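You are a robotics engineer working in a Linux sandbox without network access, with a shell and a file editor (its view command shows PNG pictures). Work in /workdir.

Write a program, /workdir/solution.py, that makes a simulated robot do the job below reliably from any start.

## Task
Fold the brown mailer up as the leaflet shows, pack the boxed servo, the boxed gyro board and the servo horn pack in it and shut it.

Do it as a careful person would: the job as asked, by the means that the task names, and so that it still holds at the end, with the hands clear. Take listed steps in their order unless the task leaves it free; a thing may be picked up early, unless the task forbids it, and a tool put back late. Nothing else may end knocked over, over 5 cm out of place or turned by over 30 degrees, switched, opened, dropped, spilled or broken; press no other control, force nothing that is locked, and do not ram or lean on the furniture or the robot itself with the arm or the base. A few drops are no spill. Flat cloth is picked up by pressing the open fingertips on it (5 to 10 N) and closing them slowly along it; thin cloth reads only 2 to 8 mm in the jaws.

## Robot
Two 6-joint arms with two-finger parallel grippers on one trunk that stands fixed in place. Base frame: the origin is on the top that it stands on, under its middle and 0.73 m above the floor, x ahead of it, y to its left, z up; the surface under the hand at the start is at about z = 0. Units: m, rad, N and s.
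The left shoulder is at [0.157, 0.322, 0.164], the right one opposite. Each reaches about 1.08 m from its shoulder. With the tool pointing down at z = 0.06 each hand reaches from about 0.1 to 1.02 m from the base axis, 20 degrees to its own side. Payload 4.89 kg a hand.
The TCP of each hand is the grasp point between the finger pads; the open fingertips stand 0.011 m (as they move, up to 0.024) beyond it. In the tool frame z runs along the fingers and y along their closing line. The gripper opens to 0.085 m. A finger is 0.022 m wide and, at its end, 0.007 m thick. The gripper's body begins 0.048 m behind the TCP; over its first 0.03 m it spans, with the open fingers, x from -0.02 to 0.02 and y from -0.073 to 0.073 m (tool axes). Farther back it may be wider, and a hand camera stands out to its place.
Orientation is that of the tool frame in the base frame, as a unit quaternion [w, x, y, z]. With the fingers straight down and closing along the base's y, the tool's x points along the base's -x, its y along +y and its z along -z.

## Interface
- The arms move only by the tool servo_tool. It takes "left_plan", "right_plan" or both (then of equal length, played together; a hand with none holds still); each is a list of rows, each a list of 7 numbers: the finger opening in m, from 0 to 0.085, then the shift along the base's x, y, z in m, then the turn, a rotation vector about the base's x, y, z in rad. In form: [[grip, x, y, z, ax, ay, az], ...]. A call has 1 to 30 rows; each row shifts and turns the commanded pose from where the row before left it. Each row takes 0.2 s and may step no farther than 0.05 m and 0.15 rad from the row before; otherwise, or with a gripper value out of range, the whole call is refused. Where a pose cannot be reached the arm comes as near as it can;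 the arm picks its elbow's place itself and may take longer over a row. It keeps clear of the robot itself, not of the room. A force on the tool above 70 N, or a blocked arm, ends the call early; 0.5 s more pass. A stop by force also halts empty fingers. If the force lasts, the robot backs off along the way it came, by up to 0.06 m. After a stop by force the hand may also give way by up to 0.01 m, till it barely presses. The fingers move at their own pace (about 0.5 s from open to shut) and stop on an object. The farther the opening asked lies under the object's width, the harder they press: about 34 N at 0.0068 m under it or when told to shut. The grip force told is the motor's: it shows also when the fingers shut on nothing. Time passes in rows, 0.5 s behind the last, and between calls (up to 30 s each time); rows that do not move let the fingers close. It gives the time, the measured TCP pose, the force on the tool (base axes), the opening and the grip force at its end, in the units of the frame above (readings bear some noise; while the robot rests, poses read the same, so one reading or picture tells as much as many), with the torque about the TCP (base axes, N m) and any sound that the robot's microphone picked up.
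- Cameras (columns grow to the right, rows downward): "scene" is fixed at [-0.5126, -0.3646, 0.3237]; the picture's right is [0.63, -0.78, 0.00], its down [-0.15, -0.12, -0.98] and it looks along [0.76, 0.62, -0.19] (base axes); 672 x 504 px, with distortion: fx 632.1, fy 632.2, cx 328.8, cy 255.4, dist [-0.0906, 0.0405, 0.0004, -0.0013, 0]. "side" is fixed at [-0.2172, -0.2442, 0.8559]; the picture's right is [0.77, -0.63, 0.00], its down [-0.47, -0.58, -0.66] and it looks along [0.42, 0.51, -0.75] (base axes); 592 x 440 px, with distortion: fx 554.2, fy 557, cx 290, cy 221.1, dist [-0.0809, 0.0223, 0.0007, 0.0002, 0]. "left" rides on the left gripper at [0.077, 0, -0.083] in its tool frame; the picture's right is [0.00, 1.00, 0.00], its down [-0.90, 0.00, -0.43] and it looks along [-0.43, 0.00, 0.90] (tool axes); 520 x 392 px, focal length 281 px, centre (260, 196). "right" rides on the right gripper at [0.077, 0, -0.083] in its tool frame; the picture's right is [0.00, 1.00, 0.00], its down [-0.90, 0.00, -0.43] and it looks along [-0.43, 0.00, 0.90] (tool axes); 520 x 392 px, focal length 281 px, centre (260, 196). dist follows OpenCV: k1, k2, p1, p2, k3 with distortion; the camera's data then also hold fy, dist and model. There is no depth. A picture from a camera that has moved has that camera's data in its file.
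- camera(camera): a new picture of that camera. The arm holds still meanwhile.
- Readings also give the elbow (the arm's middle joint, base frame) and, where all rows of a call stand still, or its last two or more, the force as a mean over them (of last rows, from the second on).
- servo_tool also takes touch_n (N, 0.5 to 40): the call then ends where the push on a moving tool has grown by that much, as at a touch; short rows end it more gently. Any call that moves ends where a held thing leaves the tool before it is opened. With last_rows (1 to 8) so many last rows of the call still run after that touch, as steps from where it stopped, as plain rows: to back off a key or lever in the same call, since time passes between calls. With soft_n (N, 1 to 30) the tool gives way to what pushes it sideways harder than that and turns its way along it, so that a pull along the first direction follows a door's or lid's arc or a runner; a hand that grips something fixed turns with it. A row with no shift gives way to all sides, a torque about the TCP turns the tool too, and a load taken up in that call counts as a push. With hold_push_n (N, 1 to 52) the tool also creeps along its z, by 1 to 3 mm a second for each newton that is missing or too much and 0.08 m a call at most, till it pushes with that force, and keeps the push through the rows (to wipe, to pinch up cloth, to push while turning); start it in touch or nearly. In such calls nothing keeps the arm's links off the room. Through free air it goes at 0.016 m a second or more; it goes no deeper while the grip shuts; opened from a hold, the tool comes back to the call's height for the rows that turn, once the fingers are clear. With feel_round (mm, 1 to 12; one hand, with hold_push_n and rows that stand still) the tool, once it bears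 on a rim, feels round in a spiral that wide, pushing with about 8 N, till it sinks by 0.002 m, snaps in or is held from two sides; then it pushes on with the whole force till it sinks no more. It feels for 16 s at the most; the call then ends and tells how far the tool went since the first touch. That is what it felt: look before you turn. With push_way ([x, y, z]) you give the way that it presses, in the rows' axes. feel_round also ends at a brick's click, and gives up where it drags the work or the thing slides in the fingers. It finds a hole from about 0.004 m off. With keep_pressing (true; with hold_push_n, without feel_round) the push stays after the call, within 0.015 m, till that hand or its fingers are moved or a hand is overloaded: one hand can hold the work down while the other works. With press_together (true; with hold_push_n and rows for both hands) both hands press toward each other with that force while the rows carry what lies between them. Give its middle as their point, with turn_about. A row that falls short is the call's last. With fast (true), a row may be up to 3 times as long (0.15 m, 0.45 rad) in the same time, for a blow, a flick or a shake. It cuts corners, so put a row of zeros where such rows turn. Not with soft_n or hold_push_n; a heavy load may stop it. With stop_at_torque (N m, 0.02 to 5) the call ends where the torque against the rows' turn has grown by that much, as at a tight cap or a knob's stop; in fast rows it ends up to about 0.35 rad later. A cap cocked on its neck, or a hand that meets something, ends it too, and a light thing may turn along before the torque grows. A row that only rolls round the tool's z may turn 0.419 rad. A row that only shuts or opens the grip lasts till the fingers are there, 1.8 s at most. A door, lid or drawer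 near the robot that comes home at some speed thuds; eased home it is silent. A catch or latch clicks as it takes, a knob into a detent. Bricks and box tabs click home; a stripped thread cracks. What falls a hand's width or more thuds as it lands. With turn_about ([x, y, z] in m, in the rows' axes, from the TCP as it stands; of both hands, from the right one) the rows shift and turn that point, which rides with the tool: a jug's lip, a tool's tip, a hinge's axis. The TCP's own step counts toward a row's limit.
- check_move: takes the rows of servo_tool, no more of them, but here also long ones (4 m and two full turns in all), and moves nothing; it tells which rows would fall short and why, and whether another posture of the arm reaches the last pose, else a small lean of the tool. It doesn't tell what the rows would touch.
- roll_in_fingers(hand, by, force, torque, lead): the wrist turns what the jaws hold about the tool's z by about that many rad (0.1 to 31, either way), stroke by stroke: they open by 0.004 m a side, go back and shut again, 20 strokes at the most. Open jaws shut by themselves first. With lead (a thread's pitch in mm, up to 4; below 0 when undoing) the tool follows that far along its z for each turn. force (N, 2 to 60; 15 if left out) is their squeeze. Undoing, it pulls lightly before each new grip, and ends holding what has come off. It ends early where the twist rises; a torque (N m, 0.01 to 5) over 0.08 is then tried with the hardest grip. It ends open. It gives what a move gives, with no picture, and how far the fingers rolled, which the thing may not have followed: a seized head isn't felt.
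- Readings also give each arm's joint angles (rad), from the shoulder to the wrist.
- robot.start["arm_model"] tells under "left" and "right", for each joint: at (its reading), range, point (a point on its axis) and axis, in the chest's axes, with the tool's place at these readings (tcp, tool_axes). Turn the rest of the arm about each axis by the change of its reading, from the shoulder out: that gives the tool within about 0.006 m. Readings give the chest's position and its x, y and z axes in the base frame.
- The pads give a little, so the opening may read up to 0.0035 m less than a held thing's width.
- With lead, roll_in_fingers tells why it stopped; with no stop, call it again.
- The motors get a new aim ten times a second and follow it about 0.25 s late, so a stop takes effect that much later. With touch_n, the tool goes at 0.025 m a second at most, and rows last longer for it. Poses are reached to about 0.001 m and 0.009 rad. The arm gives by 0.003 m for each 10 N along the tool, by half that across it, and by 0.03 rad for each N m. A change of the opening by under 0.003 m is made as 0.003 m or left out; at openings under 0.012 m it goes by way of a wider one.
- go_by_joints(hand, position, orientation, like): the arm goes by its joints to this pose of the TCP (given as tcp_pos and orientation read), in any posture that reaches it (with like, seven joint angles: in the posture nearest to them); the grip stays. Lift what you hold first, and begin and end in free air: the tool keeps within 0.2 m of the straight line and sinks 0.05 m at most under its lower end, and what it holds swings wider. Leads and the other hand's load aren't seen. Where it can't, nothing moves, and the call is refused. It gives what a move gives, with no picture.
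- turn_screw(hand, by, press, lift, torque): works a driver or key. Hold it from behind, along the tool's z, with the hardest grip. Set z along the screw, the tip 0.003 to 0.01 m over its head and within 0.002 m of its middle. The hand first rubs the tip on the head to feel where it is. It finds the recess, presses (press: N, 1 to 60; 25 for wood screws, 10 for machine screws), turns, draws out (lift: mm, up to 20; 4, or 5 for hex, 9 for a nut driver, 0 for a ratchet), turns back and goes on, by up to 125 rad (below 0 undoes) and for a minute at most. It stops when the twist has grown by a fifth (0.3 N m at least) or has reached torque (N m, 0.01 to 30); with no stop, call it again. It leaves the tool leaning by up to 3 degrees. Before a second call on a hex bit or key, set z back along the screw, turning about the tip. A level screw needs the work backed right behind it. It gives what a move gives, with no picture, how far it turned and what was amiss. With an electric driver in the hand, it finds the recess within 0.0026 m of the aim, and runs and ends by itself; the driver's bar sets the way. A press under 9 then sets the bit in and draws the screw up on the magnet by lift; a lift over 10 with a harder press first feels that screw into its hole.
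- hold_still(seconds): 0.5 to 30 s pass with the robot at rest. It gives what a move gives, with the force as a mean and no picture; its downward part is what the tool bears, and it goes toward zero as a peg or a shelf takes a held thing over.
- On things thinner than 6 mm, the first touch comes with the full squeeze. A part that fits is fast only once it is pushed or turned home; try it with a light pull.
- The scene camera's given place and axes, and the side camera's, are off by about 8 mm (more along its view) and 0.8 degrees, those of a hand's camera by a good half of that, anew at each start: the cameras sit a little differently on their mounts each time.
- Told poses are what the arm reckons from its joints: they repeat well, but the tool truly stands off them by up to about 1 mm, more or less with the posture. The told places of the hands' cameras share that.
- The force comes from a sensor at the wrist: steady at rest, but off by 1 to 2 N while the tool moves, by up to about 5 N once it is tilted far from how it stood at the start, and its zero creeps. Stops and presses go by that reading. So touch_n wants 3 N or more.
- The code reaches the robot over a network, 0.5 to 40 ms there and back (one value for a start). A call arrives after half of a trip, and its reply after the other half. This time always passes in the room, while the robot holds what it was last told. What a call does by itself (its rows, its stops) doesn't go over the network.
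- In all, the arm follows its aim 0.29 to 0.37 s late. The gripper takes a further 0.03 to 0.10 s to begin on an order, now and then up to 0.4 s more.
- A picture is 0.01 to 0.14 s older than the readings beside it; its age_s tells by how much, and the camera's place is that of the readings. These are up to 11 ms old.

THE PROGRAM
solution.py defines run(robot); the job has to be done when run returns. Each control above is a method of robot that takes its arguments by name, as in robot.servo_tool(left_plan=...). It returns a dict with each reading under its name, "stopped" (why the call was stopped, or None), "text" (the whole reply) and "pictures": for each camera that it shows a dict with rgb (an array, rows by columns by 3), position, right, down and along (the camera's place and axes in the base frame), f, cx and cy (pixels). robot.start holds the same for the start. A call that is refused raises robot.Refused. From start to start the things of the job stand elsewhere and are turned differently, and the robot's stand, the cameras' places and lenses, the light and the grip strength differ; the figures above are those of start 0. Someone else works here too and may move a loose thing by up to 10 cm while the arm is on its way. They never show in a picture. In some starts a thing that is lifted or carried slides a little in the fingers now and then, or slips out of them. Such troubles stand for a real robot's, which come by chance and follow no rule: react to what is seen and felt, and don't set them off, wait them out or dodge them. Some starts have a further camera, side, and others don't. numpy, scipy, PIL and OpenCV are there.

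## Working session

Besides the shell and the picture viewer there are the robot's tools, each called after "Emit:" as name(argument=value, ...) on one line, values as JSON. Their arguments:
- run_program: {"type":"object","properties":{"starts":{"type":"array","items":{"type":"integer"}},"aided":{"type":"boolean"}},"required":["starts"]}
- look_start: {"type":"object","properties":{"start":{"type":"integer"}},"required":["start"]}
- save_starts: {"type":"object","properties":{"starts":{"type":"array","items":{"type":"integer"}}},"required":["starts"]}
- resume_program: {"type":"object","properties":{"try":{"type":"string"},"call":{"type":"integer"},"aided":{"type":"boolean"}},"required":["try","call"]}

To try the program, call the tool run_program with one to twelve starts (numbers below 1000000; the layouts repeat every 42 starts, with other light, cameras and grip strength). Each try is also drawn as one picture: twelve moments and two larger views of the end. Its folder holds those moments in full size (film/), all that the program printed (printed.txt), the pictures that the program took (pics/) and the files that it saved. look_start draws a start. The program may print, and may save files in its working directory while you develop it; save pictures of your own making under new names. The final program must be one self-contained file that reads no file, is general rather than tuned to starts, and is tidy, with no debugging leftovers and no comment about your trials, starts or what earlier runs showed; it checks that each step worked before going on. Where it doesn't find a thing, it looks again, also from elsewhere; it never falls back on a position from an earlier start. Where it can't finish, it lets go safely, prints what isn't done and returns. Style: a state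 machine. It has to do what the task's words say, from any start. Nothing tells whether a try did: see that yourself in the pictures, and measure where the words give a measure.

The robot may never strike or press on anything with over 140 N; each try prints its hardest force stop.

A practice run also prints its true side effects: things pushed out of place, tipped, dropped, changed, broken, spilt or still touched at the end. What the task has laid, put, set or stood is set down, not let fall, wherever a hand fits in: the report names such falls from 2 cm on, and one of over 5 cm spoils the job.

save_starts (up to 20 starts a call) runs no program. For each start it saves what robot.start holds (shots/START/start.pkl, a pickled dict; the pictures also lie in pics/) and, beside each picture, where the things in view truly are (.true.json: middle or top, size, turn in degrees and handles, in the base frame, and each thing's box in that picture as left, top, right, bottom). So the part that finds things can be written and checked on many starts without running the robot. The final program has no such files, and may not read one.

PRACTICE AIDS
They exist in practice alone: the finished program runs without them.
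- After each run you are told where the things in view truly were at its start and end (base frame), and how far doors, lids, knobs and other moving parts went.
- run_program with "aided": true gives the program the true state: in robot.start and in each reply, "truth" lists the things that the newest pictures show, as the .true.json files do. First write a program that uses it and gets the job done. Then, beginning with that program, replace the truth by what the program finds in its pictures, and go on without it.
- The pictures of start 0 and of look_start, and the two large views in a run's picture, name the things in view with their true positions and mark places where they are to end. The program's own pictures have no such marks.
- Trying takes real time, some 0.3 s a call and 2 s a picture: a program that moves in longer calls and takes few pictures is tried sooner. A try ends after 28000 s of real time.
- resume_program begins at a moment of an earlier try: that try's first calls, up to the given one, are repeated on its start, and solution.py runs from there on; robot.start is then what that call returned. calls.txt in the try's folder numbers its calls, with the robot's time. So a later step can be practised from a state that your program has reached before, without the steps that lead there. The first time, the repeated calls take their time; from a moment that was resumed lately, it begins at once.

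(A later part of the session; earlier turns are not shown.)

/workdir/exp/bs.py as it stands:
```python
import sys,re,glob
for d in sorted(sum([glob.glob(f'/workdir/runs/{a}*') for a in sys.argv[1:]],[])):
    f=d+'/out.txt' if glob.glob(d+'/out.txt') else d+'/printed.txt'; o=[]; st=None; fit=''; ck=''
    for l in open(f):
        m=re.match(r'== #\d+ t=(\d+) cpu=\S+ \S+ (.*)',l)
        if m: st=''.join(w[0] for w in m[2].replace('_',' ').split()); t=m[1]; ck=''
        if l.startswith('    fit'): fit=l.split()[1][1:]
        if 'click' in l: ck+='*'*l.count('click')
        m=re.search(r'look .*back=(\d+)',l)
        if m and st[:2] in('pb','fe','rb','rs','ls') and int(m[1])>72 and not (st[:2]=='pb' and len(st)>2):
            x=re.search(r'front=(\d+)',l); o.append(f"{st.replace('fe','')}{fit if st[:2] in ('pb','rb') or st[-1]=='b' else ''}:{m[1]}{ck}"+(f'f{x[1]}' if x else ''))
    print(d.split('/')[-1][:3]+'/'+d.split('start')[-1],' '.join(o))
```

```bash
cd /workdir; cat parts/p4_fit.py parts/p8_eyes.py
```

```text
# ---------------------------------------------------------------- fitting strokes to the arms

LEAST_ROOM, STATION_ROOM, AMPLE_ROOM = 0.0, 0.006, 0.014
Fit = namedtuple("Fit", "room hand stroke hold rest")


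def upstanding(cloud):
    return np.vstack([cloud[cloud[:, 2] > 0.008], FAR_AWAY])


@lru_cache(maxsize=2000)
def card_tree(folds, without):
    return cKDTree(upstanding(card_dots(dict(folds), without) * MM))


def card_room(mailer, folds, shape, without=()):
    """The room between balls and the panels that stand up."""
    placed = np.column_stack([mailer.local(shape[:, :3]) * MM, shape[:, 3]])
    return clearance(card_tree(tuple((name, round(angle)) for name, angle in folds.items()), without), placed)


def shared_room(mailer, hold, holder, worker, least):
    """The smallest room of a holding arm while the other one goes through its bodies."""
    room = AMPLE_ROOM
    for neighbour, folds in worker[len(worker) // 2:] + worker[:len(worker) // 2]:
        room = min(room, *holder.gaps_to(neighbour).values(), card_room(mailer, folds, holder.arm) - 0.012,
                   card_room(mailer, folds, holder.hand, hold.touches) + 0.008)
        if room < least:
            return -1.0
    return room


def low_balls(shape, height):
    return shape[shape[:, 2] - shape[:, 3] < height]


class Operation:
    """Strokes that do one thing in different ways, the holds that may go with them and the hands that may work."""

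    def __init__(self, strokes, holds=(), hands=HANDS):
        self.strokes, self.holds, self.hands = strokes, holds, hands

    @cached_property
    def card(self):
        """All places that the card passes through, in the mailer's frame."""
        return thinned(np.vstack([card_dots(folds) for _, _, folds in self.strokes[0].samples]), 12.0)

    @cached_property
    def result(self):
        return thinned(card_dots(self.strokes[0].samples[-1][2]), 12.0)


def footprint(frame, fit, card=np.zeros((0, 3))):
    """The places low over the table that the hands and the card pass through."""
    keys = fit.stroke.samples + (fit.hold.samples if fit.hold else [])
    hands = [low_balls(place_hand(frame.place(pose), opening), 0.03)[:, :3] for pose, opening, _ in keys]
    return np.vstack(hands + [frame.world(card[card[:, 2] < 30])])


# ---------------------------------------------------------------- planning on the table

BASE_CORNERS = lifted(PANELS["base"][3], 0.0)
FEET = [foot_of(hand)[:2] for hand in HANDS]
FLAT_CARD = thinned(card_dots({}), 12.0)
STATION_STEP = np.array([0.04, 0.04, 15 * DEG])
BETWEEN_ARMS = (0.27, -0.05)
CARRY_WEIGHT = np.array([1.0, 1.0, 0.25])


class Scene:
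    """The table, what stands on it, the mailer and the parts that are not packed."""

    def __init__(self, bounds, obstacles, mailer):
        self.low, self.high = bounds
        self.obstacles, self.things = obstacles, cKDTree(obstacles)
        self.mailer = mailer
        self.parts = {}

    def cloud(self, without=None):
        parts = [part.cloud() for name, part in self.parts.items() if name != without]
        return np.vstack([self.obstacles, self.mailer.cloud(), *parts])

    def inset(self, points):
        """How far all the points lie within the table's rim."""
        flat = np.atleast_2d(points)[:, :2]
        return min((flat - self.low).min(initial=1.0), (self.high - flat).min(initial=1.0))

    def card_gaps(self, mailer, card, lasting):
        """The room of the card's points beyond the margins to keep; where they last, the shoulders must swing past."""
        card, lasting = mailer.world(card), mailer.world(lasting)
        raised, tall = upstanding(card), np.vstack([lasting[lasting[:, 2] > 0.09], FAR_AWAY])
        return {"base on the table": self.inset(mailer.world(BASE_CORNERS)),
                "card to things": min(0.05, self.things.query(card, distance_upper_bound=0.05)[0].min()) - 0.018,
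                "card to pole": (cdist(raised, POLE[:, :3]) - POLE[:, 3]).min() - 0.015,
                "card to feet": cdist(raised[:, :2], FEET).min() - 0.095,
                "card to shoulders": (cdist(tall, SWINGING[:, :3]) - SWINGING[:, 3]).min() - 0.015}

    def best_rest(self, hand, bodies):
        """(room, number) of the posture in which an arm best waits while the other one goes through these bodies."""
        rooms = []
        for waiting in RESTING[hand]:
            rooms.append(min(AMPLE_ROOM, clearance(self.things, waiting.swept) - 0.012,
                             *(value for body in bodies for value in body.gaps_to(waiting).values())))
            if rooms[-1] == AMPLE_ROOM:
                break
        return max(rooms), int(np.argmax(rooms))

    def bodies_along(self, frame, hand, stroke, things, least):
        """The arm's smallest room along a stroke and its (body, folds) there, or no bodies if that is under least."""
        chain = []
        for pose, opening, folds in stroke.samples:
            joints = solve_joints(hand, frame.place(pose))
            if joints is None or (chain and np.abs(joints - chain[-1][0]).max() > 0.9):
                return -1.0, []
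            chain.append((joints, opening, folds))
        room, bodies = AMPLE_ROOM, []
        for joints, opening, folds in chain:
            body = Body(hand, joints, opening)
            room = min(room, *body.gaps().values(), clearance(things, body.swept) - 0.012,
                       card_room(frame, folds, body.arm) - 0.012, self.inset(low_balls(body.hand, 0.008)))
            if room < least:
                return -1.0, []
            bodies.append((body, folds))
        return room, bodies

    def fit_arms(self, frame, operation, least, enough=AMPLE_ROOM, things=None):
        """The hand, stroke and hold with the most room, or None; the first with enough room ends the search."""
        best, things = None, things or self.things
        for hand in sorted(operation.hands, key=lambda name: np.linalg.norm(frame.centre - foot_of(name))):
            holders = {}
            for stroke in operation.strokes:
                own, worker = self.bodies_along(frame, hand, stroke, things, least)
                for hold in (operation.holds or [None]) if worker else ():
                    rest = 0
                    if hold is None:
                        room, rest = self.best_rest(other(hand), [body for body, _ in worker[::-2]])
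                    else:
                        if hold not in holders:
                            holders[hold] = self.bodies_along(frame, other(hand), hold, things, least)
                        room, bodies = holders[hold]
                        if min(room, own) >= least:
                            room = min(room, shared_room(frame, hold, bodies[-1][0], worker, least))
                    if min(room, own) >= least:
                        best = Fit(min(room, own), hand, stroke, hold, rest)
                        least = best.room + 0.002
                        if least > enough:
                            return best
        return best

    def fit(self, mailer, operation, least=LEAST_ROOM, enough=AMPLE_ROOM):
        if min(self.card_gaps(mailer, operation.card, operation.result).values()) < least - STATION_ROOM:
            return None
        return self.fit_arms(mailer, operation, least, enough)

    def fit_grasp(self, part, strokes, hands=HANDS):
        things = cKDTree(upstanding(self.cloud(without=part.name)), balanced_tree=False, compact_nodes=False)
        return self.fit_arms(part, Operation(strokes, hands=hands), LEAST_ROOM, things=things)

    def stations(self, operations, near, leeway):
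        """Distinct places of the mailer that suit all operations: near ones and those with leeway first."""
        @lru_cache(maxsize=None)
        def suits(cell):
            return all(self.fit(mailer_at(cell), operation, STATION_ROOM, STATION_ROOM) for operation in operations)

        def mailer_at(cell):
            x, y, yaw = cell * STATION_STEP
            return Mailer((x, y), yaw, self.mailer.folds)

        cells = itertools.product(range(4, 14), range(-12, 11), range(24))
        queue = sorted((near.apart(mailer_at(cell)), False, cell) for cell in cells)
        given = []
        while queue:
            cost, proven, cell = heapq.heappop(queue)
            if any(mailer_at(cell).apart(station) < 0.07 for station in given):
                continue
            if proven:
                given.append(mailer_at(cell))
                yield given[-1]
            elif suits(cell):
                failing = sum(not suits(tuple(cell + way)) for way in np.vstack([np.eye(3, dtype=int), -np.eye(3, dtype=int)]))
                heapq.heappush(queue, (cost + leeway * failing, True, cell))

    def beset_by(self, parts):
        """The same scene with these parts as fixed obstacles."""
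        return Scene((self.low, self.high), np.vstack([self.obstacles, *(part.cloud() for part in parts)]), self.mailer)

    def plan_move(self, operations, parts, least_way):
        """A carry to a place well away from the parts that suits the first operation and, if it can be, the later ones."""
        spots = np.vstack([FAR_AWAY, *(part.cloud() for part in parts)])[:, :2]
        for count in range(len(operations), 0, -1) or [0]:
            stations = (station for station in self.stations([Operation(carrying_strokes(self.mailer.folds)), *operations[:count]], self.mailer, 0.012)
                        if station.apart(self.mailer) >= least_way and cdist(station.cloud()[:, :2], spots).min() > 0.06)
            for station in itertools.islice(stations, 6):
                if plan := self.plan_carry(self.mailer, station):
                    return plan
        return None

    def plan_carry(self, mailer, station):
        """A fit for the pinch by which the mailer can be slid to the station, and its places on the way; or None."""
        folds = mailer.folds
        card = thinned(card_dots(folds), 12.0)
        turning = wrap(station.yaw - mailer.yaw)
        start = np.array([*mailer.centre[:2], mailer.yaw])
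        grips = []
        for stroke, hand in itertools.product(carrying_strokes(folds), HANDS):
            ends = [self.bodies_along(place, hand, stroke, self.things, LEAST_ROOM)[1] for place in (mailer, station)]
            if all(ends):
                room, rest = self.best_rest(other(hand), [body for end in ends for body, _ in end])
                if room >= LEAST_ROOM:
                    grips.append(Fit(room, hand, stroke, None, rest))

        def gaps(state):
            trial = Mailer(state[:2], state[2], folds)
            joints = solve_joints(fit.hand, trial.place(fit.stroke.parts["hold"][0][0]))
            if joints is None:
                return {"reach": -1.0}
            body = Body(fit.hand, joints, CARD * MM)
            return {**self.card_gaps(trial, card, card), **body.gaps(), **body.gaps_to(RESTING[other(fit.hand)][fit.rest]),
                    "things": clearance(self.things, body.swept) - 0.012, "card": card_room(trial, folds, body.arm) - 0.012}

        for rounds in (0, 250):
            for way in (turning, turning - 2 * np.pi * np.sign(turning)):
                goal = np.array([*station.centre[:2], mailer.yaw + way])
                low, high = np.minimum(start, goal) - [0.1, 0.15, 0.5], np.maximum(start, goal) + [0.1, 0.15, 0.5]
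                for fit in grips if abs(way) < 4.2 else ():
                    path = plan_path(gaps, start, goal, CARRY_WEIGHT, low, high, rounds)
                    if path:
                        return fit, [Mailer(state[:2], state[2], folds)
                                     for a, b in zip(path, path[1:]) for state in line(a, b, CARRY_WEIGHT, 0.02)[1:]]
        return None

    def plan_pushes(self, station, suits, tries=2500):
        """Pushes that slide the flat blank to a place near the station that suits: each a (fit, its places); or None."""
        allowed = {name: min(0.0, value - 0.002) for name, value in self.card_gaps(self.mailer, FLAT_CARD, FLAT_CARD).items()}
        queue, order, seen = [], itertools.count(), set()

        @lru_cache(maxsize=None)
        def touching(blank, spot, inward):
            return [(hand, style) for style in PUSH_STYLES for hand in HANDS
                    if self.bodies_along(blank, hand, pushing(spot, inward, style), self.things, 0.002)[1]]

        def branch(blank, plan):
            for (spot, inward), veer, length in itertools.product(PUSH_SPOTS, (0, -20, 20), (30, 70, 120)):
                end = slid(blank, spot, inward + veer, length)
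                cost = 0.035 * len(plan) + 0.0003 * abs(veer) + end.apart(station)
                heapq.heappush(queue, (cost, next(order), blank, plan, end, (spot, inward, veer, length)))

        branch(self.mailer, [])
        while queue and tries:
            _, _, blank, plan, end, (spot, inward, veer, length) = heapq.heappop(queue)
            cell = tuple(np.round([*end.centre[:2] / 0.02, end.yaw / 0.12]))
            if cell in seen:
                continue
            tries -= 1
            places = [slid(blank, spot, inward + veer, way) for way in steps(0, length, 25)[1:]]
            if any(value < allowed[name] for place in places for name, value in self.card_gaps(place, FLAT_CARD, FLAT_CARD).items()):
                continue
            fits = (self.fit_arms(blank, Operation([pushing(spot, inward, style, veer, length)], hands=(hand,)), 0.002)
                    for hand, style in touching(blank, spot, inward))
            fit = next(filter(None, fits), None)
            if fit:
                seen.add(cell)
                plan = plan + [(fit, [blank, *places])]
                if end.apart(station) < 0.03 and suits(end):
                    return plan
                branch(end, plan)
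        return None

    def free_place(self, part, hand, stroke, busy):
        """A place out of the busy ones and far from the work where this grasp can set a part down, and its fit; or None."""
        taken = cKDTree(np.vstack([busy, self.cloud(without=part.name), POLE[:4, :3]])[:, :2])
        spots = [np.array([x, y]) for x in np.arange(0.16, 0.56, 0.04) for y in np.arange(-0.72, 0.7, 0.04)]
        spots = [spot for spot in spots if self.inset(spot) > 0.06 and taken.query(spot)[0] > 0.085]
        spots.sort(key=lambda spot: 0.25 * np.linalg.norm(spot - part.centre[:2]) - min(0.6, np.linalg.norm(spot - (0.25, -0.05))))
        for spot, angle in itertools.product(spots, (0, 45, -45, 90, -90, 135, -135, 180)):
            place = Part(part.name, spot, part.yaw + angle * DEG)
            fit = self.fit_grasp(place, [stroke], (hand,))
            if fit and self.fit_grasp(place, packing_grasps(part.name), (hand,)):
                return place, fit
        return None

    def plan_parking(self, part, busy):
        """A grasp of a part, a free place for it and the fit there; or None."""
        for hand in sorted(HANDS, key=lambda name: np.linalg.norm(part.centre - foot_of(name))):
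            grasp = self.fit_grasp(part, any_grasps(part.name), (hand,))
            parking = grasp and self.free_place(part, hand, grasp.stroke, busy)
            if parking:
                return grasp, *parking
        return None


# ---------------------------------------------------------------- looking

SURVEY = {"right": [(0.24, -0.62), (0.22, -0.2), (0.48, -0.05)], "left": [(0.24, 0.5), (0.48, 0.33), (0.22, 0.12)]}
SURVEY_HEIGHT, CLEAR_HEIGHT = 0.58, 0.35
FROM_ABOVE = [(0, 0), (9, 0), (9, 90), (9, 180), (9, 270)]
FROM_AROUND = [(25, bearing) for bearing in range(0, 360, 45)]
PATCH = lifted(list(itertools.product(np.linspace(-1, 1, 7), repeat=2)), 0.0)
BEHIND_SHOULDERS = {hand: foot_of(hand) + [-0.18, 0, 0.14] + PATCH * [0.05, 0.2, 0] for hand in HANDS}
# Until the table has been seen, the arms keep clear of these places.
UNSEEN = np.array([(x, y, 0.28) for x in np.arange(-0.3, 0.7, 0.04) for y in np.arange(-0.9, 0.9, 0.04) if not -0.2 < x < 0.42]
                  + [(-0.125, y, 0.16) for y in np.arange(-0.7, 0.7, 0.02)])
PART_MISFIT = 0.006
GOOD_FIT, FAIR_FIT = 0.72, 0.5


def from_aside(mailer, *bearings):
    return [(35, mailer.yaw / DEG + bearing + extra) for bearing in bearings for extra in (-20, 0, 20)]


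class Eyes:
    """Takes pictures with the hands' cameras and chooses where from."""

    def __init__(self, arms):
        self.arms = arms
        self.mounts = Mounts()
        self.greys = {}

    def take(self, hand):
        data = self.arms.robot.camera(camera=hand)["pictures"][hand]
        picture = Picture(hand, data, np.vstack([self.arms.body(name).whole for name in HANDS] + [POLE]))
        self.mounts.fix([picture])
        if hand in self.greys:
            picture.balance(self.greys[hand])
        return picture

    def best_view(self, neighbours, points, distance, slants, cloud):
        """(share of the points in sight, hand, pose) of the best view by one of the hands, each beside its neighbour."""
        target = (points.min(0) + points.max(0)) / 2
        best = (-np.inf, 0.0, None, None)
        for hand, neighbour in neighbours.items():
            opening = self.arms.opening(hand)
            space = Surroundings(hand, opening, neighbour, cloud, 0.03)
            for pose in view_poses(target, distance, slants):
                joints = solve_joints(hand, pose)
                if joints is None:
                    continue
                shapes = np.vstack([Body(hand, joints, opening).whole, neighbour.whole, POLE])
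                share = in_view(camera_pose(pose), points, shapes).mean()
                score = share - 0.1 * np.linalg.norm((joints - self.arms.joints(hand)) * JOINT_WEIGHT)
                if score > best[0] and space.room(joints) > 0.005:
                    best = score, share, hand, pose
        return best[1:]

    def settle_colours(self, pictures):
        self.greys = {hand: table_grey([picture for picture in pictures if picture.hand == hand]) for hand in HANDS}
        for picture in pictures:
            picture.balance(self.greys[picture.hand])

    def measure(self, pictures, belief, doubtful=()):
        """The mailer as the pictures show it, or None; a good fit also tells how the cameras sit."""
        finding = measure_mailer(pictures, [belief], self.mounts, doubtful)
        if finding.agreement < GOOD_FIT:
            self.mounts.fix(pictures)
            guesses = [belief, search_mailer(pictures, belief, 0.12, range(-30, 31, 5))]
            finding = measure_mailer(pictures, guesses, self.mounts, [*doubtful, *loose_folds(belief.folds)])
        if finding.agreement > GOOD_FIT:
            self.mounts = finding.mounts
        self.mounts.fix(pictures)
        return finding.mailer if finding.agreement > FAIR_FIT else None

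    def find_blank(self, pictures):
        """The flat mailer in pictures of the whole table, or None."""
        spots = np.vstack([picture.ground(picture.pixels[::4, ::4])[(picture.card[::4, ::4] > 0.8) & (picture.clear[::4, ::4] > 0)]
                           for picture in pictures])
        spots = thinned(spots[(np.abs(spots[:, 0] - 0.25) < 0.3) & (np.abs(spots[:, 1]) < 0.9)], 0.01)
        for _ in range(3):
            if len(spots) < 100:
                break
            crowds = cKDTree(spots).query_ball_point(spots, 0.16, return_length=True)
            blank = self.measure(pictures, search_mailer(pictures, Mailer(spots[crowds.argmax()], 0), 0.14, range(0, 360, 6)))
            if blank:
                return blank
            spots = spots[np.linalg.norm(spots - spots[crowds.argmax()], axis=1) > 0.2]
        return None


def best_part(pictures, name, scene, near=None):
    """The best sighting of a part on the table in the pictures, or None."""
    found = [(misfit + (0.01 * np.linalg.norm(part.centre - near.centre) if near else 0), part)
             for picture in pictures for misfit, part in find_parts(picture, name)
             if misfit < PART_MISFIT and scene.inset(part.centre) > -0.01]
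    if not found:
        return None
    part = min(found, key=lambda sighting: sighting[0])[1]
    return Part(name, part.centre, near.yaw + wrap(2 * (part.yaw - near.yaw)) / 2) if near else part
```

```bash
cd /workdir; python3 exp/bs.py 05 060 | cut -c1-330; cat runs/060_start80/out.txt | cut -c1-200 | sed -n '1,200p' | grep -n "" | sed -n '20,140p'
```

```text
050/0 
051/0 
052/0 
053/0 pb0:85 lb3:77f90 rb1:74 rbr0:83
053/23 lb3:78f90 rbl0:81 rsl:81 rsl:74 rsl:74** rsr:81
053/6 pb0:85 rb3:75f90 rbr0:84
054/23 
055/23 
056/23 
057/1 
057/12 pb0:90f78 lb3:78 lf:79 rb2:80 rf:80 lsl:78 rbl0:90 rsl:89** lsr:89 rsr:89**
057/17 pb0:91f72 rb3:82 rb3:79 rf:79 lb2:80 lf:82 lsl:81 rbl0:87 rsl:88** lsr:88 rsr:89**
057/23 pb0:90f79 lb3:86 lb3:85 lf:85 rb3:81 rf:81 lb3:79 lsl:79 rbl0:86 rsl:88** lsr:88 rsr:89**
057/26 pb0:89f79 lb3:80 lf:80 rb2:77 rf:78 lsr:77 rbr0:89 rsr:88** lsl:88 rsl:89**
057/33 pb0:88f81 rb2:78 rf:79 lb0:80 lf:80 lsr:79 rbr0:89 rsr:88** lsl:88 rsl:89** rsl:90 rsl:90 rsl:90 rsl:90
057/38 pb0:93f68
057/5 pb0:88 rb2:78 rf:78 lb0:79 lf:79 lsr:78 rbr0:86 rsr:88** lsl:88 rsl:89** rsl:90 rsl:90 rsl:90 rsl:90
058/1 
058/11 
058/15 
058/20 
058/21 
058/23 
058/29 
058/31 
058/33 
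058/35 
058/4 
058/5 
059/0 
060/43 pb0:86 lb0:79 lf:78 rb3:77 rf:77 lsl:77 rbl0:81 rsl:83 lsr:83 rbr0:86 rsr:88**
060/45 
060/46 pb0:86 lb1:78 lf:78 rb2:76 rf:76 lsl:77 rbl0:83 rsl:83 lsr:83 rbr0:91 rsr:83 rbr0:83 rsr:88**
060/47 pb0:85 rb0:79 rf:78 lb0:77 lf:77 lsr:76 rbr0:84 rsr:84 lsl:83 rbl0:91 rsl:90**
060/53 pb0:86 lb2:78 lf:78 rb2:74 rf:76 lsr:76 rbr0:84 rsr:88** lsl:88 rsl:89**
060/65 pb0:86 rbr0:76 rsr:76
060/68 pb0:87 lb3:78 lf:78 rb3:75 rf:76 lsl:77 rbl0:82 rsl:83 lsr:83 rsr:89**
060/72 pb0:87 rb3:78 rf:78 lb2:75 lf:78 lsr:77 rbr0:83 rsr:88** lsl:88 rsl:89**
060/73 pb0:86 pb0:89 pb0:90 pb0:91 rb2:78 rf:78 lb3:78 lf:79 lsl:80 rbl0:87 rsl:88** lsr:88 rsr:89**
060/75 pb0:86 lb1:77 lf:78 rb2:74 rf:74 lsr:75 rbr0:85 rsr:88** lsl:88 rsl:89**
060/80 pb0:86 rb1:76 rf:77 lb0:77 lf:77 lsl:77 rbl0:81 rsl:80 rbl0:81 rsl:81 rbl0:83 rsl:81 rbl0:87 rsl:82 rbl0:86 rsl:82
060/83 
20:    look 0.92/233 (0.192,0.152,347.0) err 1.1,2.0,0.7  
21:== #89 t=245 cpu=82 19:06:24 raise_front
22:    glance (0.192,0.152,347.0) err 1.1,2.0,0.7  
23:    fit r0 hold 3 room 14 #95
24:    look 0.95/722 (0.193,0.155,346.0) err 0.9,1.5,0.1  
25:== #115 t=329 cpu=86 19:07:59 raise_back
26:    carried to (0.160,0.040,315.0) #123
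27:    fit l1 hold 1 room 11 #130
28:    look 0.91/616 (0.157,0.038,317.0) err -2.3,1.9,-0.5  back=44(45)
29:== #147 t=431 cpu=97 19:10:31 raise_back
30:    fit l0 hold 1 room 14 #147
31:    look 0.92/580 (0.157,0.038,317.0) err -1.9,1.7,-0.4  back=70(71)
32:== #162 t=489 cpu=103 19:12:12 press_back
33:    carried to (0.240,0.040,330.0) #172
34:    fit l0 hold 1 room 14 #179
35:    look 0.94/654 (0.242,0.039,330.0) err -1.4,1.2,0.3  back=86(87)
36:== #193 t=592 cpu=116 19:14:37 fold_ear right back
37:    carried to (0.240,0.040,315.0) #203
38:    fit r1 hold 0 room 14 #209
39:    look 0.94/605 (0.241,0.039,315.0) err -0.3,0.7,0.2  back=76(77)
40:== #222 t=686 cpu=127 19:16:54 fold_ear right front
41:    fit r0 hold 0 room 14 #222
42:    look 0.95/636 (0.241,0.039,315.0) err -0.5,0.8,0.2  back=77(77)
43:== #234 t=727 cpu=132 19:18:06 fold_ear left back
44:  the boxed gyro board has been moved
45:== #242 t=775 cpu=160 19:19:30 recover
46:    look 0.96/708 (0.241,0.039,315.0) err -1.1,0.9,0.1  back=77(77)
47:== #250 t=793 cpu=175 19:20:19 fold_ear left back
48:    parked board (0.360,-0.640,38.6) #260
49:    carried to (0.280,-0.080,270.0) #267
50:    fit l0 hold 2 room 9 #270
51:    look 0.93/620 (0.280,-0.082,270.0) err -1.2,-0.1,-0.0  back=77(77)
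52:== #284 t=917 cpu=205 19:23:25 fold_ear left front
53:    fit l0 hold 2 room 14 #284
54:    look 0.93/639 (0.280,-0.082,270.0) err -1.3,0.2,-0.1  back=77(77)
55:== #297 t=959 cpu=210 19:24:39 lift_side left
56:    carried to (0.280,-0.080,255.0) #307
57:    fit l0 hold 2 room 14 #312
58:    look 0.93/650 (0.280,-0.082,255.0) err -1.2,-1.0,0.4  back=77(76)
59:== #328 t=1062 cpu=222 19:27:06 right_back left
60:    fit l0 hold 2 room 14 #328
61:    look 0.77/619 (0.280,-0.082,255.0) err -1.8,-0.8,0.3  back=81(83)
62:== #341 t=1096 cpu=224 19:28:17 roll_side left
63:    fit l0 hold 2 room 12 #341
64:    look 0.90/678 (0.280,-0.082,255.0) err -1.5,-1.1,0.3  back=80(81)
65:== #376 t=1165 cpu=228 19:30:50 right_back left
66:    fit l0 hold 2 room 14 #376
67:    look 0.87/640 (0.280,-0.082,255.0) err -1.4,-1.2,0.2  back=81(83)
68:== #389 t=1199 cpu=232 19:32:02 roll_side left
69:    fit l0 hold 2 room 3 #389
70:    look 0.93/684 (0.280,-0.082,255.0) err -1.1,-1.2,0.3  back=81(81)
71:== #423 t=1266 cpu=236 19:34:08 right_back left
72:    fit l0 hold 2 room 14 #423
73:    look 0.92/585 (0.280,-0.082,255.0) err -1.4,-1.4,0.2  back=83(84)
74:== #436 t=1299 cpu=240 19:35:14 roll_side left
75:    fit l0 hold 2 room 3 #436
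76:    look 0.93/669 (0.280,-0.082,255.0) err -1.0,-1.2,0.3  back=81(82)
77:== #470 t=1365 cpu=244 19:36:46 right_back left
78:    fit l0 hold 2 room 14 #470
79:    look 0.92/577 (0.280,-0.082,255.0) err -1.2,-1.1,0.3  back=87(87)
80:== #483 t=1399 cpu=247 19:37:32 roll_side left
81:    fit l0 hold 2 room 3 #483
82:    look 0.93/641 (0.280,-0.082,255.0) err -1.0,-1.1,0.3  back=82(83)
83:== #517 t=1465 cpu=252 19:39:15 right_back left
84:    fit l0 hold 2 room 14 #517
85:    look 0.93/579 (0.280,-0.082,255.0) err -1.3,-1.1,0.3  back=86(87)
86:== #530 t=1499 cpu=255 19:40:10 roll_side left
87:    fit l0 hold 2 room 3 #530
88:    #534 t=1513.0 ['stopped in row 19 (left hand): the held thing left the tool; the commanded pose is now the measured one']
89:    look 0.93/658 (0.280,-0.081,255.0) err -0.4,-0.8,0.3  back=82(83)
90:== #565 t=1566 cpu=259 19:42:11 The mailer is not finished: the step 'right_back left' does not work. Packed so far: nothing.
91:calls 569 t 1583.1 cpu 259
```

```bash
cd /workdir; cat exp/lg.py; ls runs/060_start80 | head -60; ls runs/060_start80/film | head -20
```

```text
import pickle,sys,time,glob
sys.path[:0]=['/workdir','/workdir/exp']
from solution import *
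np.set_printoptions(suppress=True, legacy='1.25', precision=4)
def short(n): return n.replace('front wall','front').replace('back wall','back').replace('tuck flap','flap').replace('outer wall','outer').replace('inner wall','inner').replace('wall top','top').replace('lid wing','wing')
def abbr(n): return ''.join(w[0] for w in n.split()).upper() if ' ' in n else n
def ps(m): return f'({m.centre[0]:.3f},{m.centre[1]:.3f},{m.yaw/DEG%360:.1f})'
def true_mailer(t):
    f = {short(k): v['now'] for k, v in t.items() if 'now' in v and short(k) in PANELS}; pose = None
    for k in ('front wall', 'back wall'):
        if k in t:
            a = np.array(t[k]['axis']); yaw = np.arctan2(a[1], a[0]) + (np.pi if k == 'front wall' else 0)
            pose = (np.array(t[k]['pivot']) + turn(yaw * UP)[:, 1] * (0.0565 if k == 'front wall' else -0.0565), yaw)
    if 'brown mailer' in t: pose = (t['brown mailer']['centre'], t['brown mailer']['yaw'] * DEG)
    return pose, f
def entries(run):
    run=glob.glob(f'/workdir/runs/{run}*')[0]
    return [e for f in sorted(glob.glob(run+'/log_*.pkl')) for e in pickle.load(open(f,'rb'))]
def pic_of(e):
    shapes=np.vstack([Body(h,e['joints'][h],e['opening'][h]).whole for h in HANDS]+[POLE])
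    p=Picture(e['hand'],e['data']|{'rgb':cv2.imdecode(e['png'],1)},shapes); p.entry=e; p.mount(e['mounts'][e['hand']])
    if e['greys']: p.balance(e['greys'][e['hand']])
    return p
def sheet(ims,cols,name='tmp',scale=1):
    ims=[cv2.resize(i,None,fx=scale,fy=scale,interpolation=cv2.INTER_AREA) if scale!=1 else i for i in ims]
    ims=[np.dstack([i]*3) if i.ndim==2 else i for i in ims]
    ims+= [ims[0]*0]*(-len(ims)%cols)
    cv2.imwrite(f'/workdir/v/{name}.jpg',np.vstack([np.hstack(ims[k:k+cols]) for k in range(0,len(ims),cols)])[:,:,::-1])
def label(im,t): im=im.copy(); cv2.putText(im,str(t),(4,16),0,0.55,(255,255,0),2); return im
if __name__=='__main__':
    run,a,b=sys.argv[1],int(sys.argv[2]),int(sys.argv[3]); E=[e for e in entries(run) if a<=e['n']<=b]
    if 'pics' in sys.argv:
        E=[e for e in E if 'all' in sys.argv or e['tag']!='extra']; sheet([label(cv2.imdecode(e['png'],1),f"{e['n']} {e['hand'][0]} {e['tag']}") for e in E],3 if len(E)<10 else 4,'tmp',1 if len(E)<10 else 0.8)
    else:
        for e in E:
            if e['tag']!='extra':
                pose,f=true_mailer(e['truth']); print(e['n'],e['state'],e['tag'],pose and ps(Mailer(*pose)),' '.join(f'{abbr(k)}={v:.0f}' for k,v in sorted(f.items()) if abs(v)>7 or k=='lid'))
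calls.txt
film
film.png
log_001.pkl
log_002.pkl
log_003.pkl
log_004.pkl
log_005.pkl
log_006.pkl
log_007.pkl
log_008.pkl
log_009.pkl
log_010.pkl
log_011.pkl
log_012.pkl
log_013.pkl
log_014.pkl
log_015.pkl
log_016.pkl
log_017.pkl
log_018.pkl
log_019.pkl
log_020.pkl
log_021.pkl
log_022.pkl
log_023.pkl
log_024.pkl
log_025.pkl
log_026.pkl
out.txt
pics
printed.txt
solution.py
state_0000.pkl
state_0039.pkl
state_0059.pkl
state_0070.pkl
state_0080.pkl
state_0089.pkl
state_0115.pkl
state_0147.pkl
state_0162.pkl
state_0193.pkl
state_0222.pkl
state_0234.pkl
state_0242.pkl
state_0250.pkl
state_0284.pkl
state_0297.pkl
state_0328.pkl
state_0341.pkl
state_0376.pkl
state_0389.pkl
state_0423.pkl
state_0436.pkl
state_0470.pkl
state_0483.pkl
state_0517.pkl
state_0530.pkl
state_0565.pkl
00_0s.png
01_39s.png
02_125s.png
03_170s.png
04_257s.png
05_366s.png
06_520s.png
07_727s.png
08_1033s.png
09_1206s.png
10_1414s.png
11_1583s.png
```

```bash
cd /workdir; export OMP_NUM_THREADS=1; python3 exp/lg.py 060_start80 320 565 | cut -c1-220; python3 exp/lg.py 060_start80 470 517 pics
```

```text
323 ('lift_side', 'left') look (0.280,-0.081,255.0) back=77 front=90 LBE=92 LFE=93 lid=-0 RBE=91 RFE=91
325 ('lift_side', 'left') look (0.280,-0.082,255.0) back=77 front=90 LBE=92 LFE=93 lid=-0 RBE=91 RFE=91
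328 ('lift_side', 'left') look (0.280,-0.082,255.0) back=77 front=90 LBE=92 LFE=93 lid=-0 RBE=91 RFE=91
336 ('right_back', 'left') look (0.280,-0.082,255.0) back=83 front=90 LBE=92 LFE=93 lid=1 RBE=91 RFE=91
338 ('right_back', 'left') look (0.280,-0.082,255.0) back=82 front=90 LBE=92 LFE=93 lid=1 RBE=91 RFE=91
341 ('right_back', 'left') look (0.280,-0.082,255.0) back=81 front=90 LBE=92 LFE=93 lid=1 RBE=91 RFE=91
372 ('roll_side', 'left') look (0.280,-0.082,255.0) back=81 front=90 LFE=90 LI=69 lid=0 RBE=91 RFE=91
374 ('roll_side', 'left') look (0.280,-0.081,255.0) back=81 front=90 LFE=90 LI=69 lid=0 RBE=91 RFE=91
376 ('roll_side', 'left') look (0.280,-0.082,255.0) back=80 front=90 LFE=89 LI=69 lid=0 RBE=91 RFE=91
385 ('right_back', 'left') look (0.280,-0.082,255.0) back=83 front=90 LFE=89 LI=69 lid=1 RBE=91 RFE=91
387 ('right_back', 'left') look (0.280,-0.082,255.0) back=82 front=90 LFE=89 LI=69 lid=1 RBE=91 RFE=91
389 ('right_back', 'left') look (0.280,-0.082,255.0) back=81 front=90 LFE=89 LI=69 lid=1 RBE=91 RFE=91
419 ('roll_side', 'left') look (0.280,-0.082,255.0) back=81 front=90 LFE=90 LI=71 lid=0 RBE=91 RFE=91
421 ('roll_side', 'left') look (0.280,-0.082,255.0) back=81 front=90 LFE=90 LI=71 lid=0 RBE=91 RFE=91
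423 ('roll_side', 'left') look (0.280,-0.082,255.0) back=81 front=90 LFE=90 LI=71 lid=0 RBE=91 RFE=91
432 ('right_back', 'left') look (0.280,-0.082,255.0) back=84 front=90 LFE=90 LI=71 lid=1 RBE=91 RFE=91
434 ('right_back', 'left') look (0.280,-0.082,255.0) back=84 front=90 LFE=90 LI=71 lid=1 RBE=91 RFE=91
436 ('right_back', 'left') look (0.280,-0.082,255.0) back=83 front=90 LFE=90 LI=71 lid=1 RBE=91 RFE=91
466 ('roll_side', 'left') look (0.280,-0.082,255.0) back=81 front=90 LFE=90 LI=71 lid=0 RBE=91 RFE=91
468 ('roll_side', 'left') look (0.280,-0.082,255.0) back=81 front=90 LFE=90 LI=71 lid=0 RBE=91 RFE=91
470 ('roll_side', 'left') look (0.280,-0.082,255.0) back=81 front=90 LFE=90 LI=71 lid=0 RBE=91 RFE=91
479 ('right_back', 'left') look (0.280,-0.082,255.0) back=87 front=90 LFE=90 LI=71 lid=2 RBE=91 RFE=91
481 ('right_back', 'left') look (0.280,-0.082,255.0) back=87 front=90 LFE=90 LI=71 lid=1 RBE=91 RFE=91
483 ('right_back', 'left') look (0.280,-0.082,255.0) back=87 front=90 LFE=90 LI=71 lid=1 RBE=91 RFE=91
513 ('roll_side', 'left') look (0.280,-0.082,255.0) back=82 front=90 LFE=89 LI=71 lid=0 RBE=91 RFE=91
515 ('roll_side', 'left') look (0.280,-0.082,255.0) back=82 front=90 LFE=89 LI=71 lid=0 RBE=91 RFE=91
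517 ('roll_side', 'left') look (0.280,-0.082,255.0) back=82 front=90 LFE=89 LI=71 lid=0 RBE=91 RFE=91
526 ('right_back', 'left') look (0.280,-0.082,255.0) back=86 front=90 LFE=89 LI=71 lid=1 RBE=91 RFE=91
528 ('right_back', 'left') look (0.280,-0.082,255.0) back=86 front=90 LFE=89 LI=71 lid=1 RBE=91 RFE=91
530 ('right_back', 'left') look (0.280,-0.082,255.0) back=86 front=90 LFE=89 LI=71 lid=1 RBE=91 RFE=91
561 ('roll_side', 'left') look (0.280,-0.081,255.0) back=82 front=90 LFE=89 LI=71 lid=1 RBE=91 RFE=91
563 ('roll_side', 'left') look (0.280,-0.081,255.0) back=82 front=90 LFE=89 LI=71 lid=1 RBE=91 RFE=91
565 ('roll_side', 'left') look (0.280,-0.081,255.0) back=82 front=90 LFE=89 LI=71 lid=1 RBE=91 RFE=91
```

View /workdir/v/tmp.jpg

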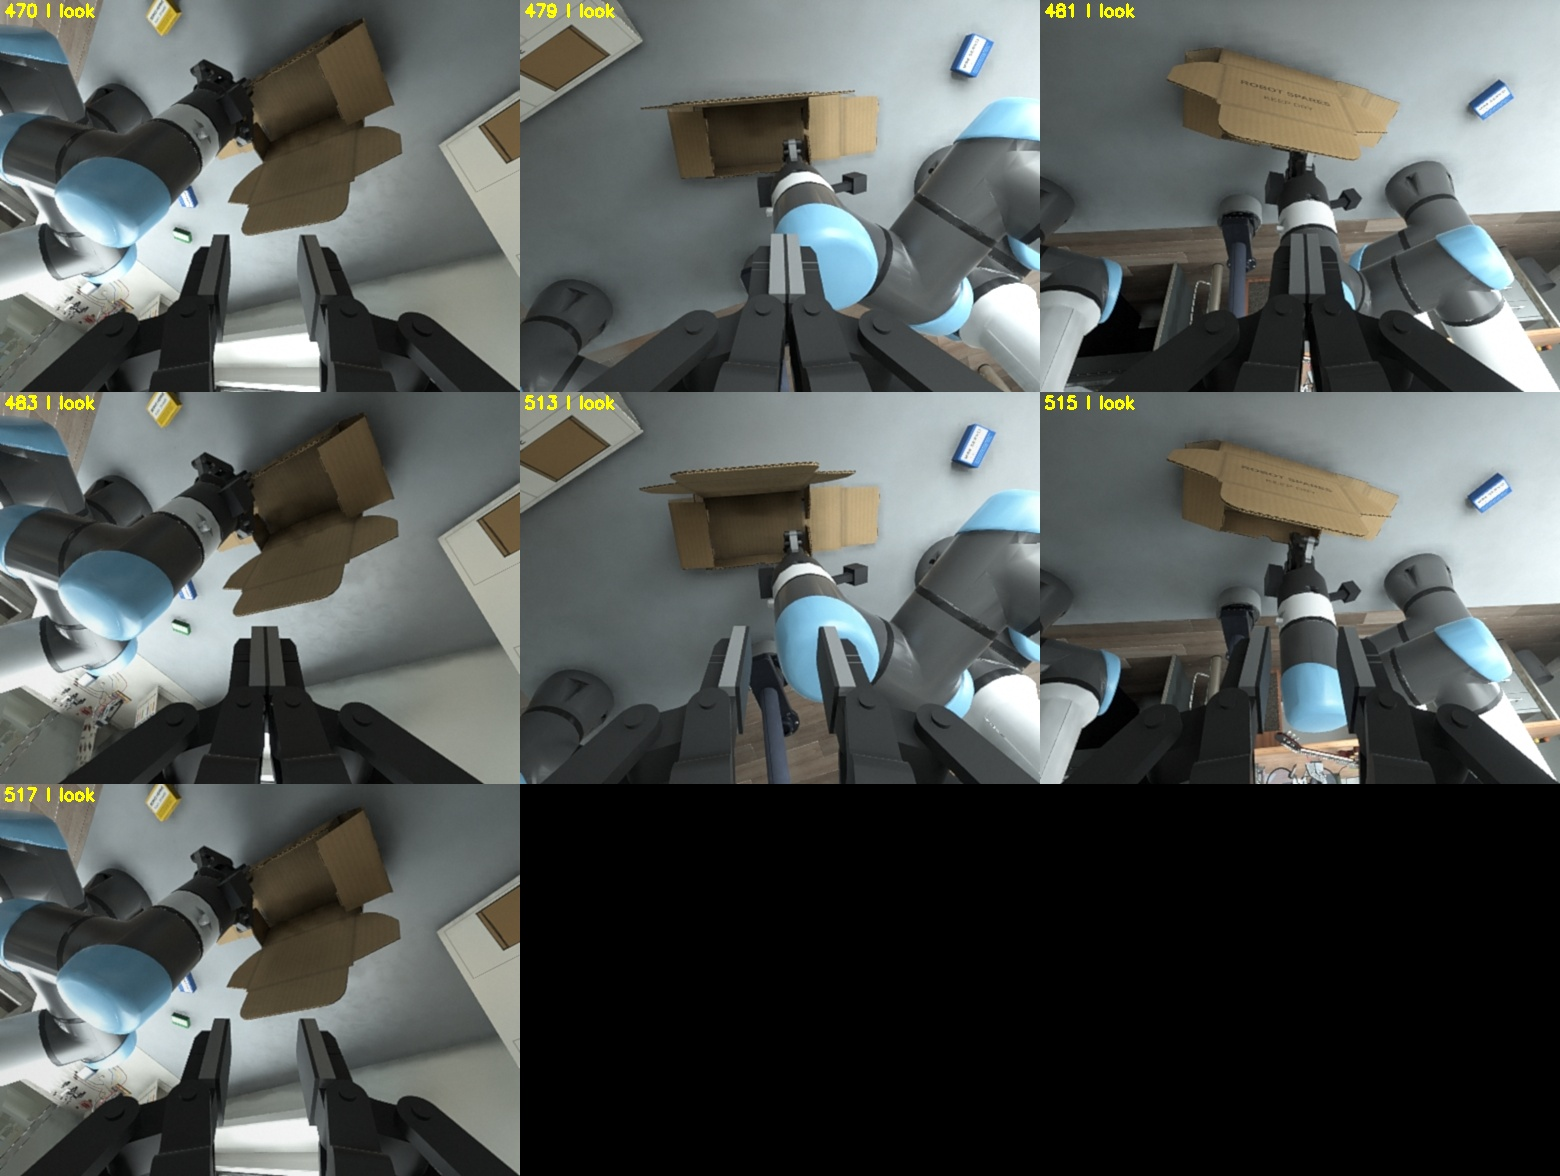

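```bash
cd /workdir; f=$(ls runs/057_start38/out.txt runs/057_start38/printed.txt 2>/dev/null | head -1); grep -n "" $f | sed -n '/press_back/,$p' | cut -c1-220 | head -60
```

```text
31:== #155 t=516 cpu=141 17:00:43 press_back
32:    glance (0.156,0.039,317.0) err -0.3,-0.1,-0.0  back=70(71) front=84(90)
33:  the mailer is not where it was
34:== #160 t=540 cpu=145 17:01:08 recover
35:    look 0.92/676 (0.156,0.039,317.0) err -1.2,-0.2,0.3  back=70(71)
36:== #166 t=556 cpu=165 17:02:10 press_back
37:    carried to (0.240,0.040,330.0) #173
38:    fit l0 hold 1 room 14 #179
39:    look 0.92/586 (0.242,0.039,330.0) err -1.8,1.0,0.3  back=93(93) front=68(90) RBE=-31(-20)
40:== #192 t=664 cpu=177 17:04:58 fold_ear right back
41:    glance (0.243,0.039,330.0) err -2.6,0.5,0.3  
42:  the mailer is not held
43:== #199 t=688 cpu=178 17:05:17 recover
44:    look 0.91/713 (0.273,0.068,326.0) err 0.6,0.6,0.1  back=88(88) RBE=-31(-20)
45:== #209 t=716 cpu=198 17:06:22 fold_ear right back
46:  the mailer is not held
47:== #212 t=747 cpu=205 17:06:52 recover
48:    look 0.92/681 (0.265,0.056,326.0) err 0.6,0.7,0.5  back=84(84) LBE=-31(-25) RBE=-31(-23)
49:== #222 t=774 cpu=224 17:07:42 fold_ear right back
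50:  the mailer is not held
51:== #225 t=806 cpu=232 17:08:18 recover
52:    look 0.95/743 (0.257,0.044,327.0) err -0.2,0.7,0.5  back=82(82) RBE=-31(-26)
53:== #235 t=834 cpu=251 17:09:38 fold_ear right back
54:  the mailer is not held
55:== #238 t=865 cpu=259 17:10:15 recover
56:    look 0.95/791 (0.249,0.033,328.0) err -0.3,0.7,-0.0  back=81(81)
57:== #249 t=898 cpu=280 17:11:25 fold_ear right back
58:  the mailer is not held
59:== #252 t=935 cpu=290 17:12:11 recover
60:    look 0.94/799 (0.242,0.021,328.0) err -0.3,0.7,0.1  back=80(80)
61:== #263 t=967 cpu=311 17:13:28 The mailer is not finished: dev stop: troubles. Packed so far: nothing.
62:calls 264 t 988.6 cpu 311
```

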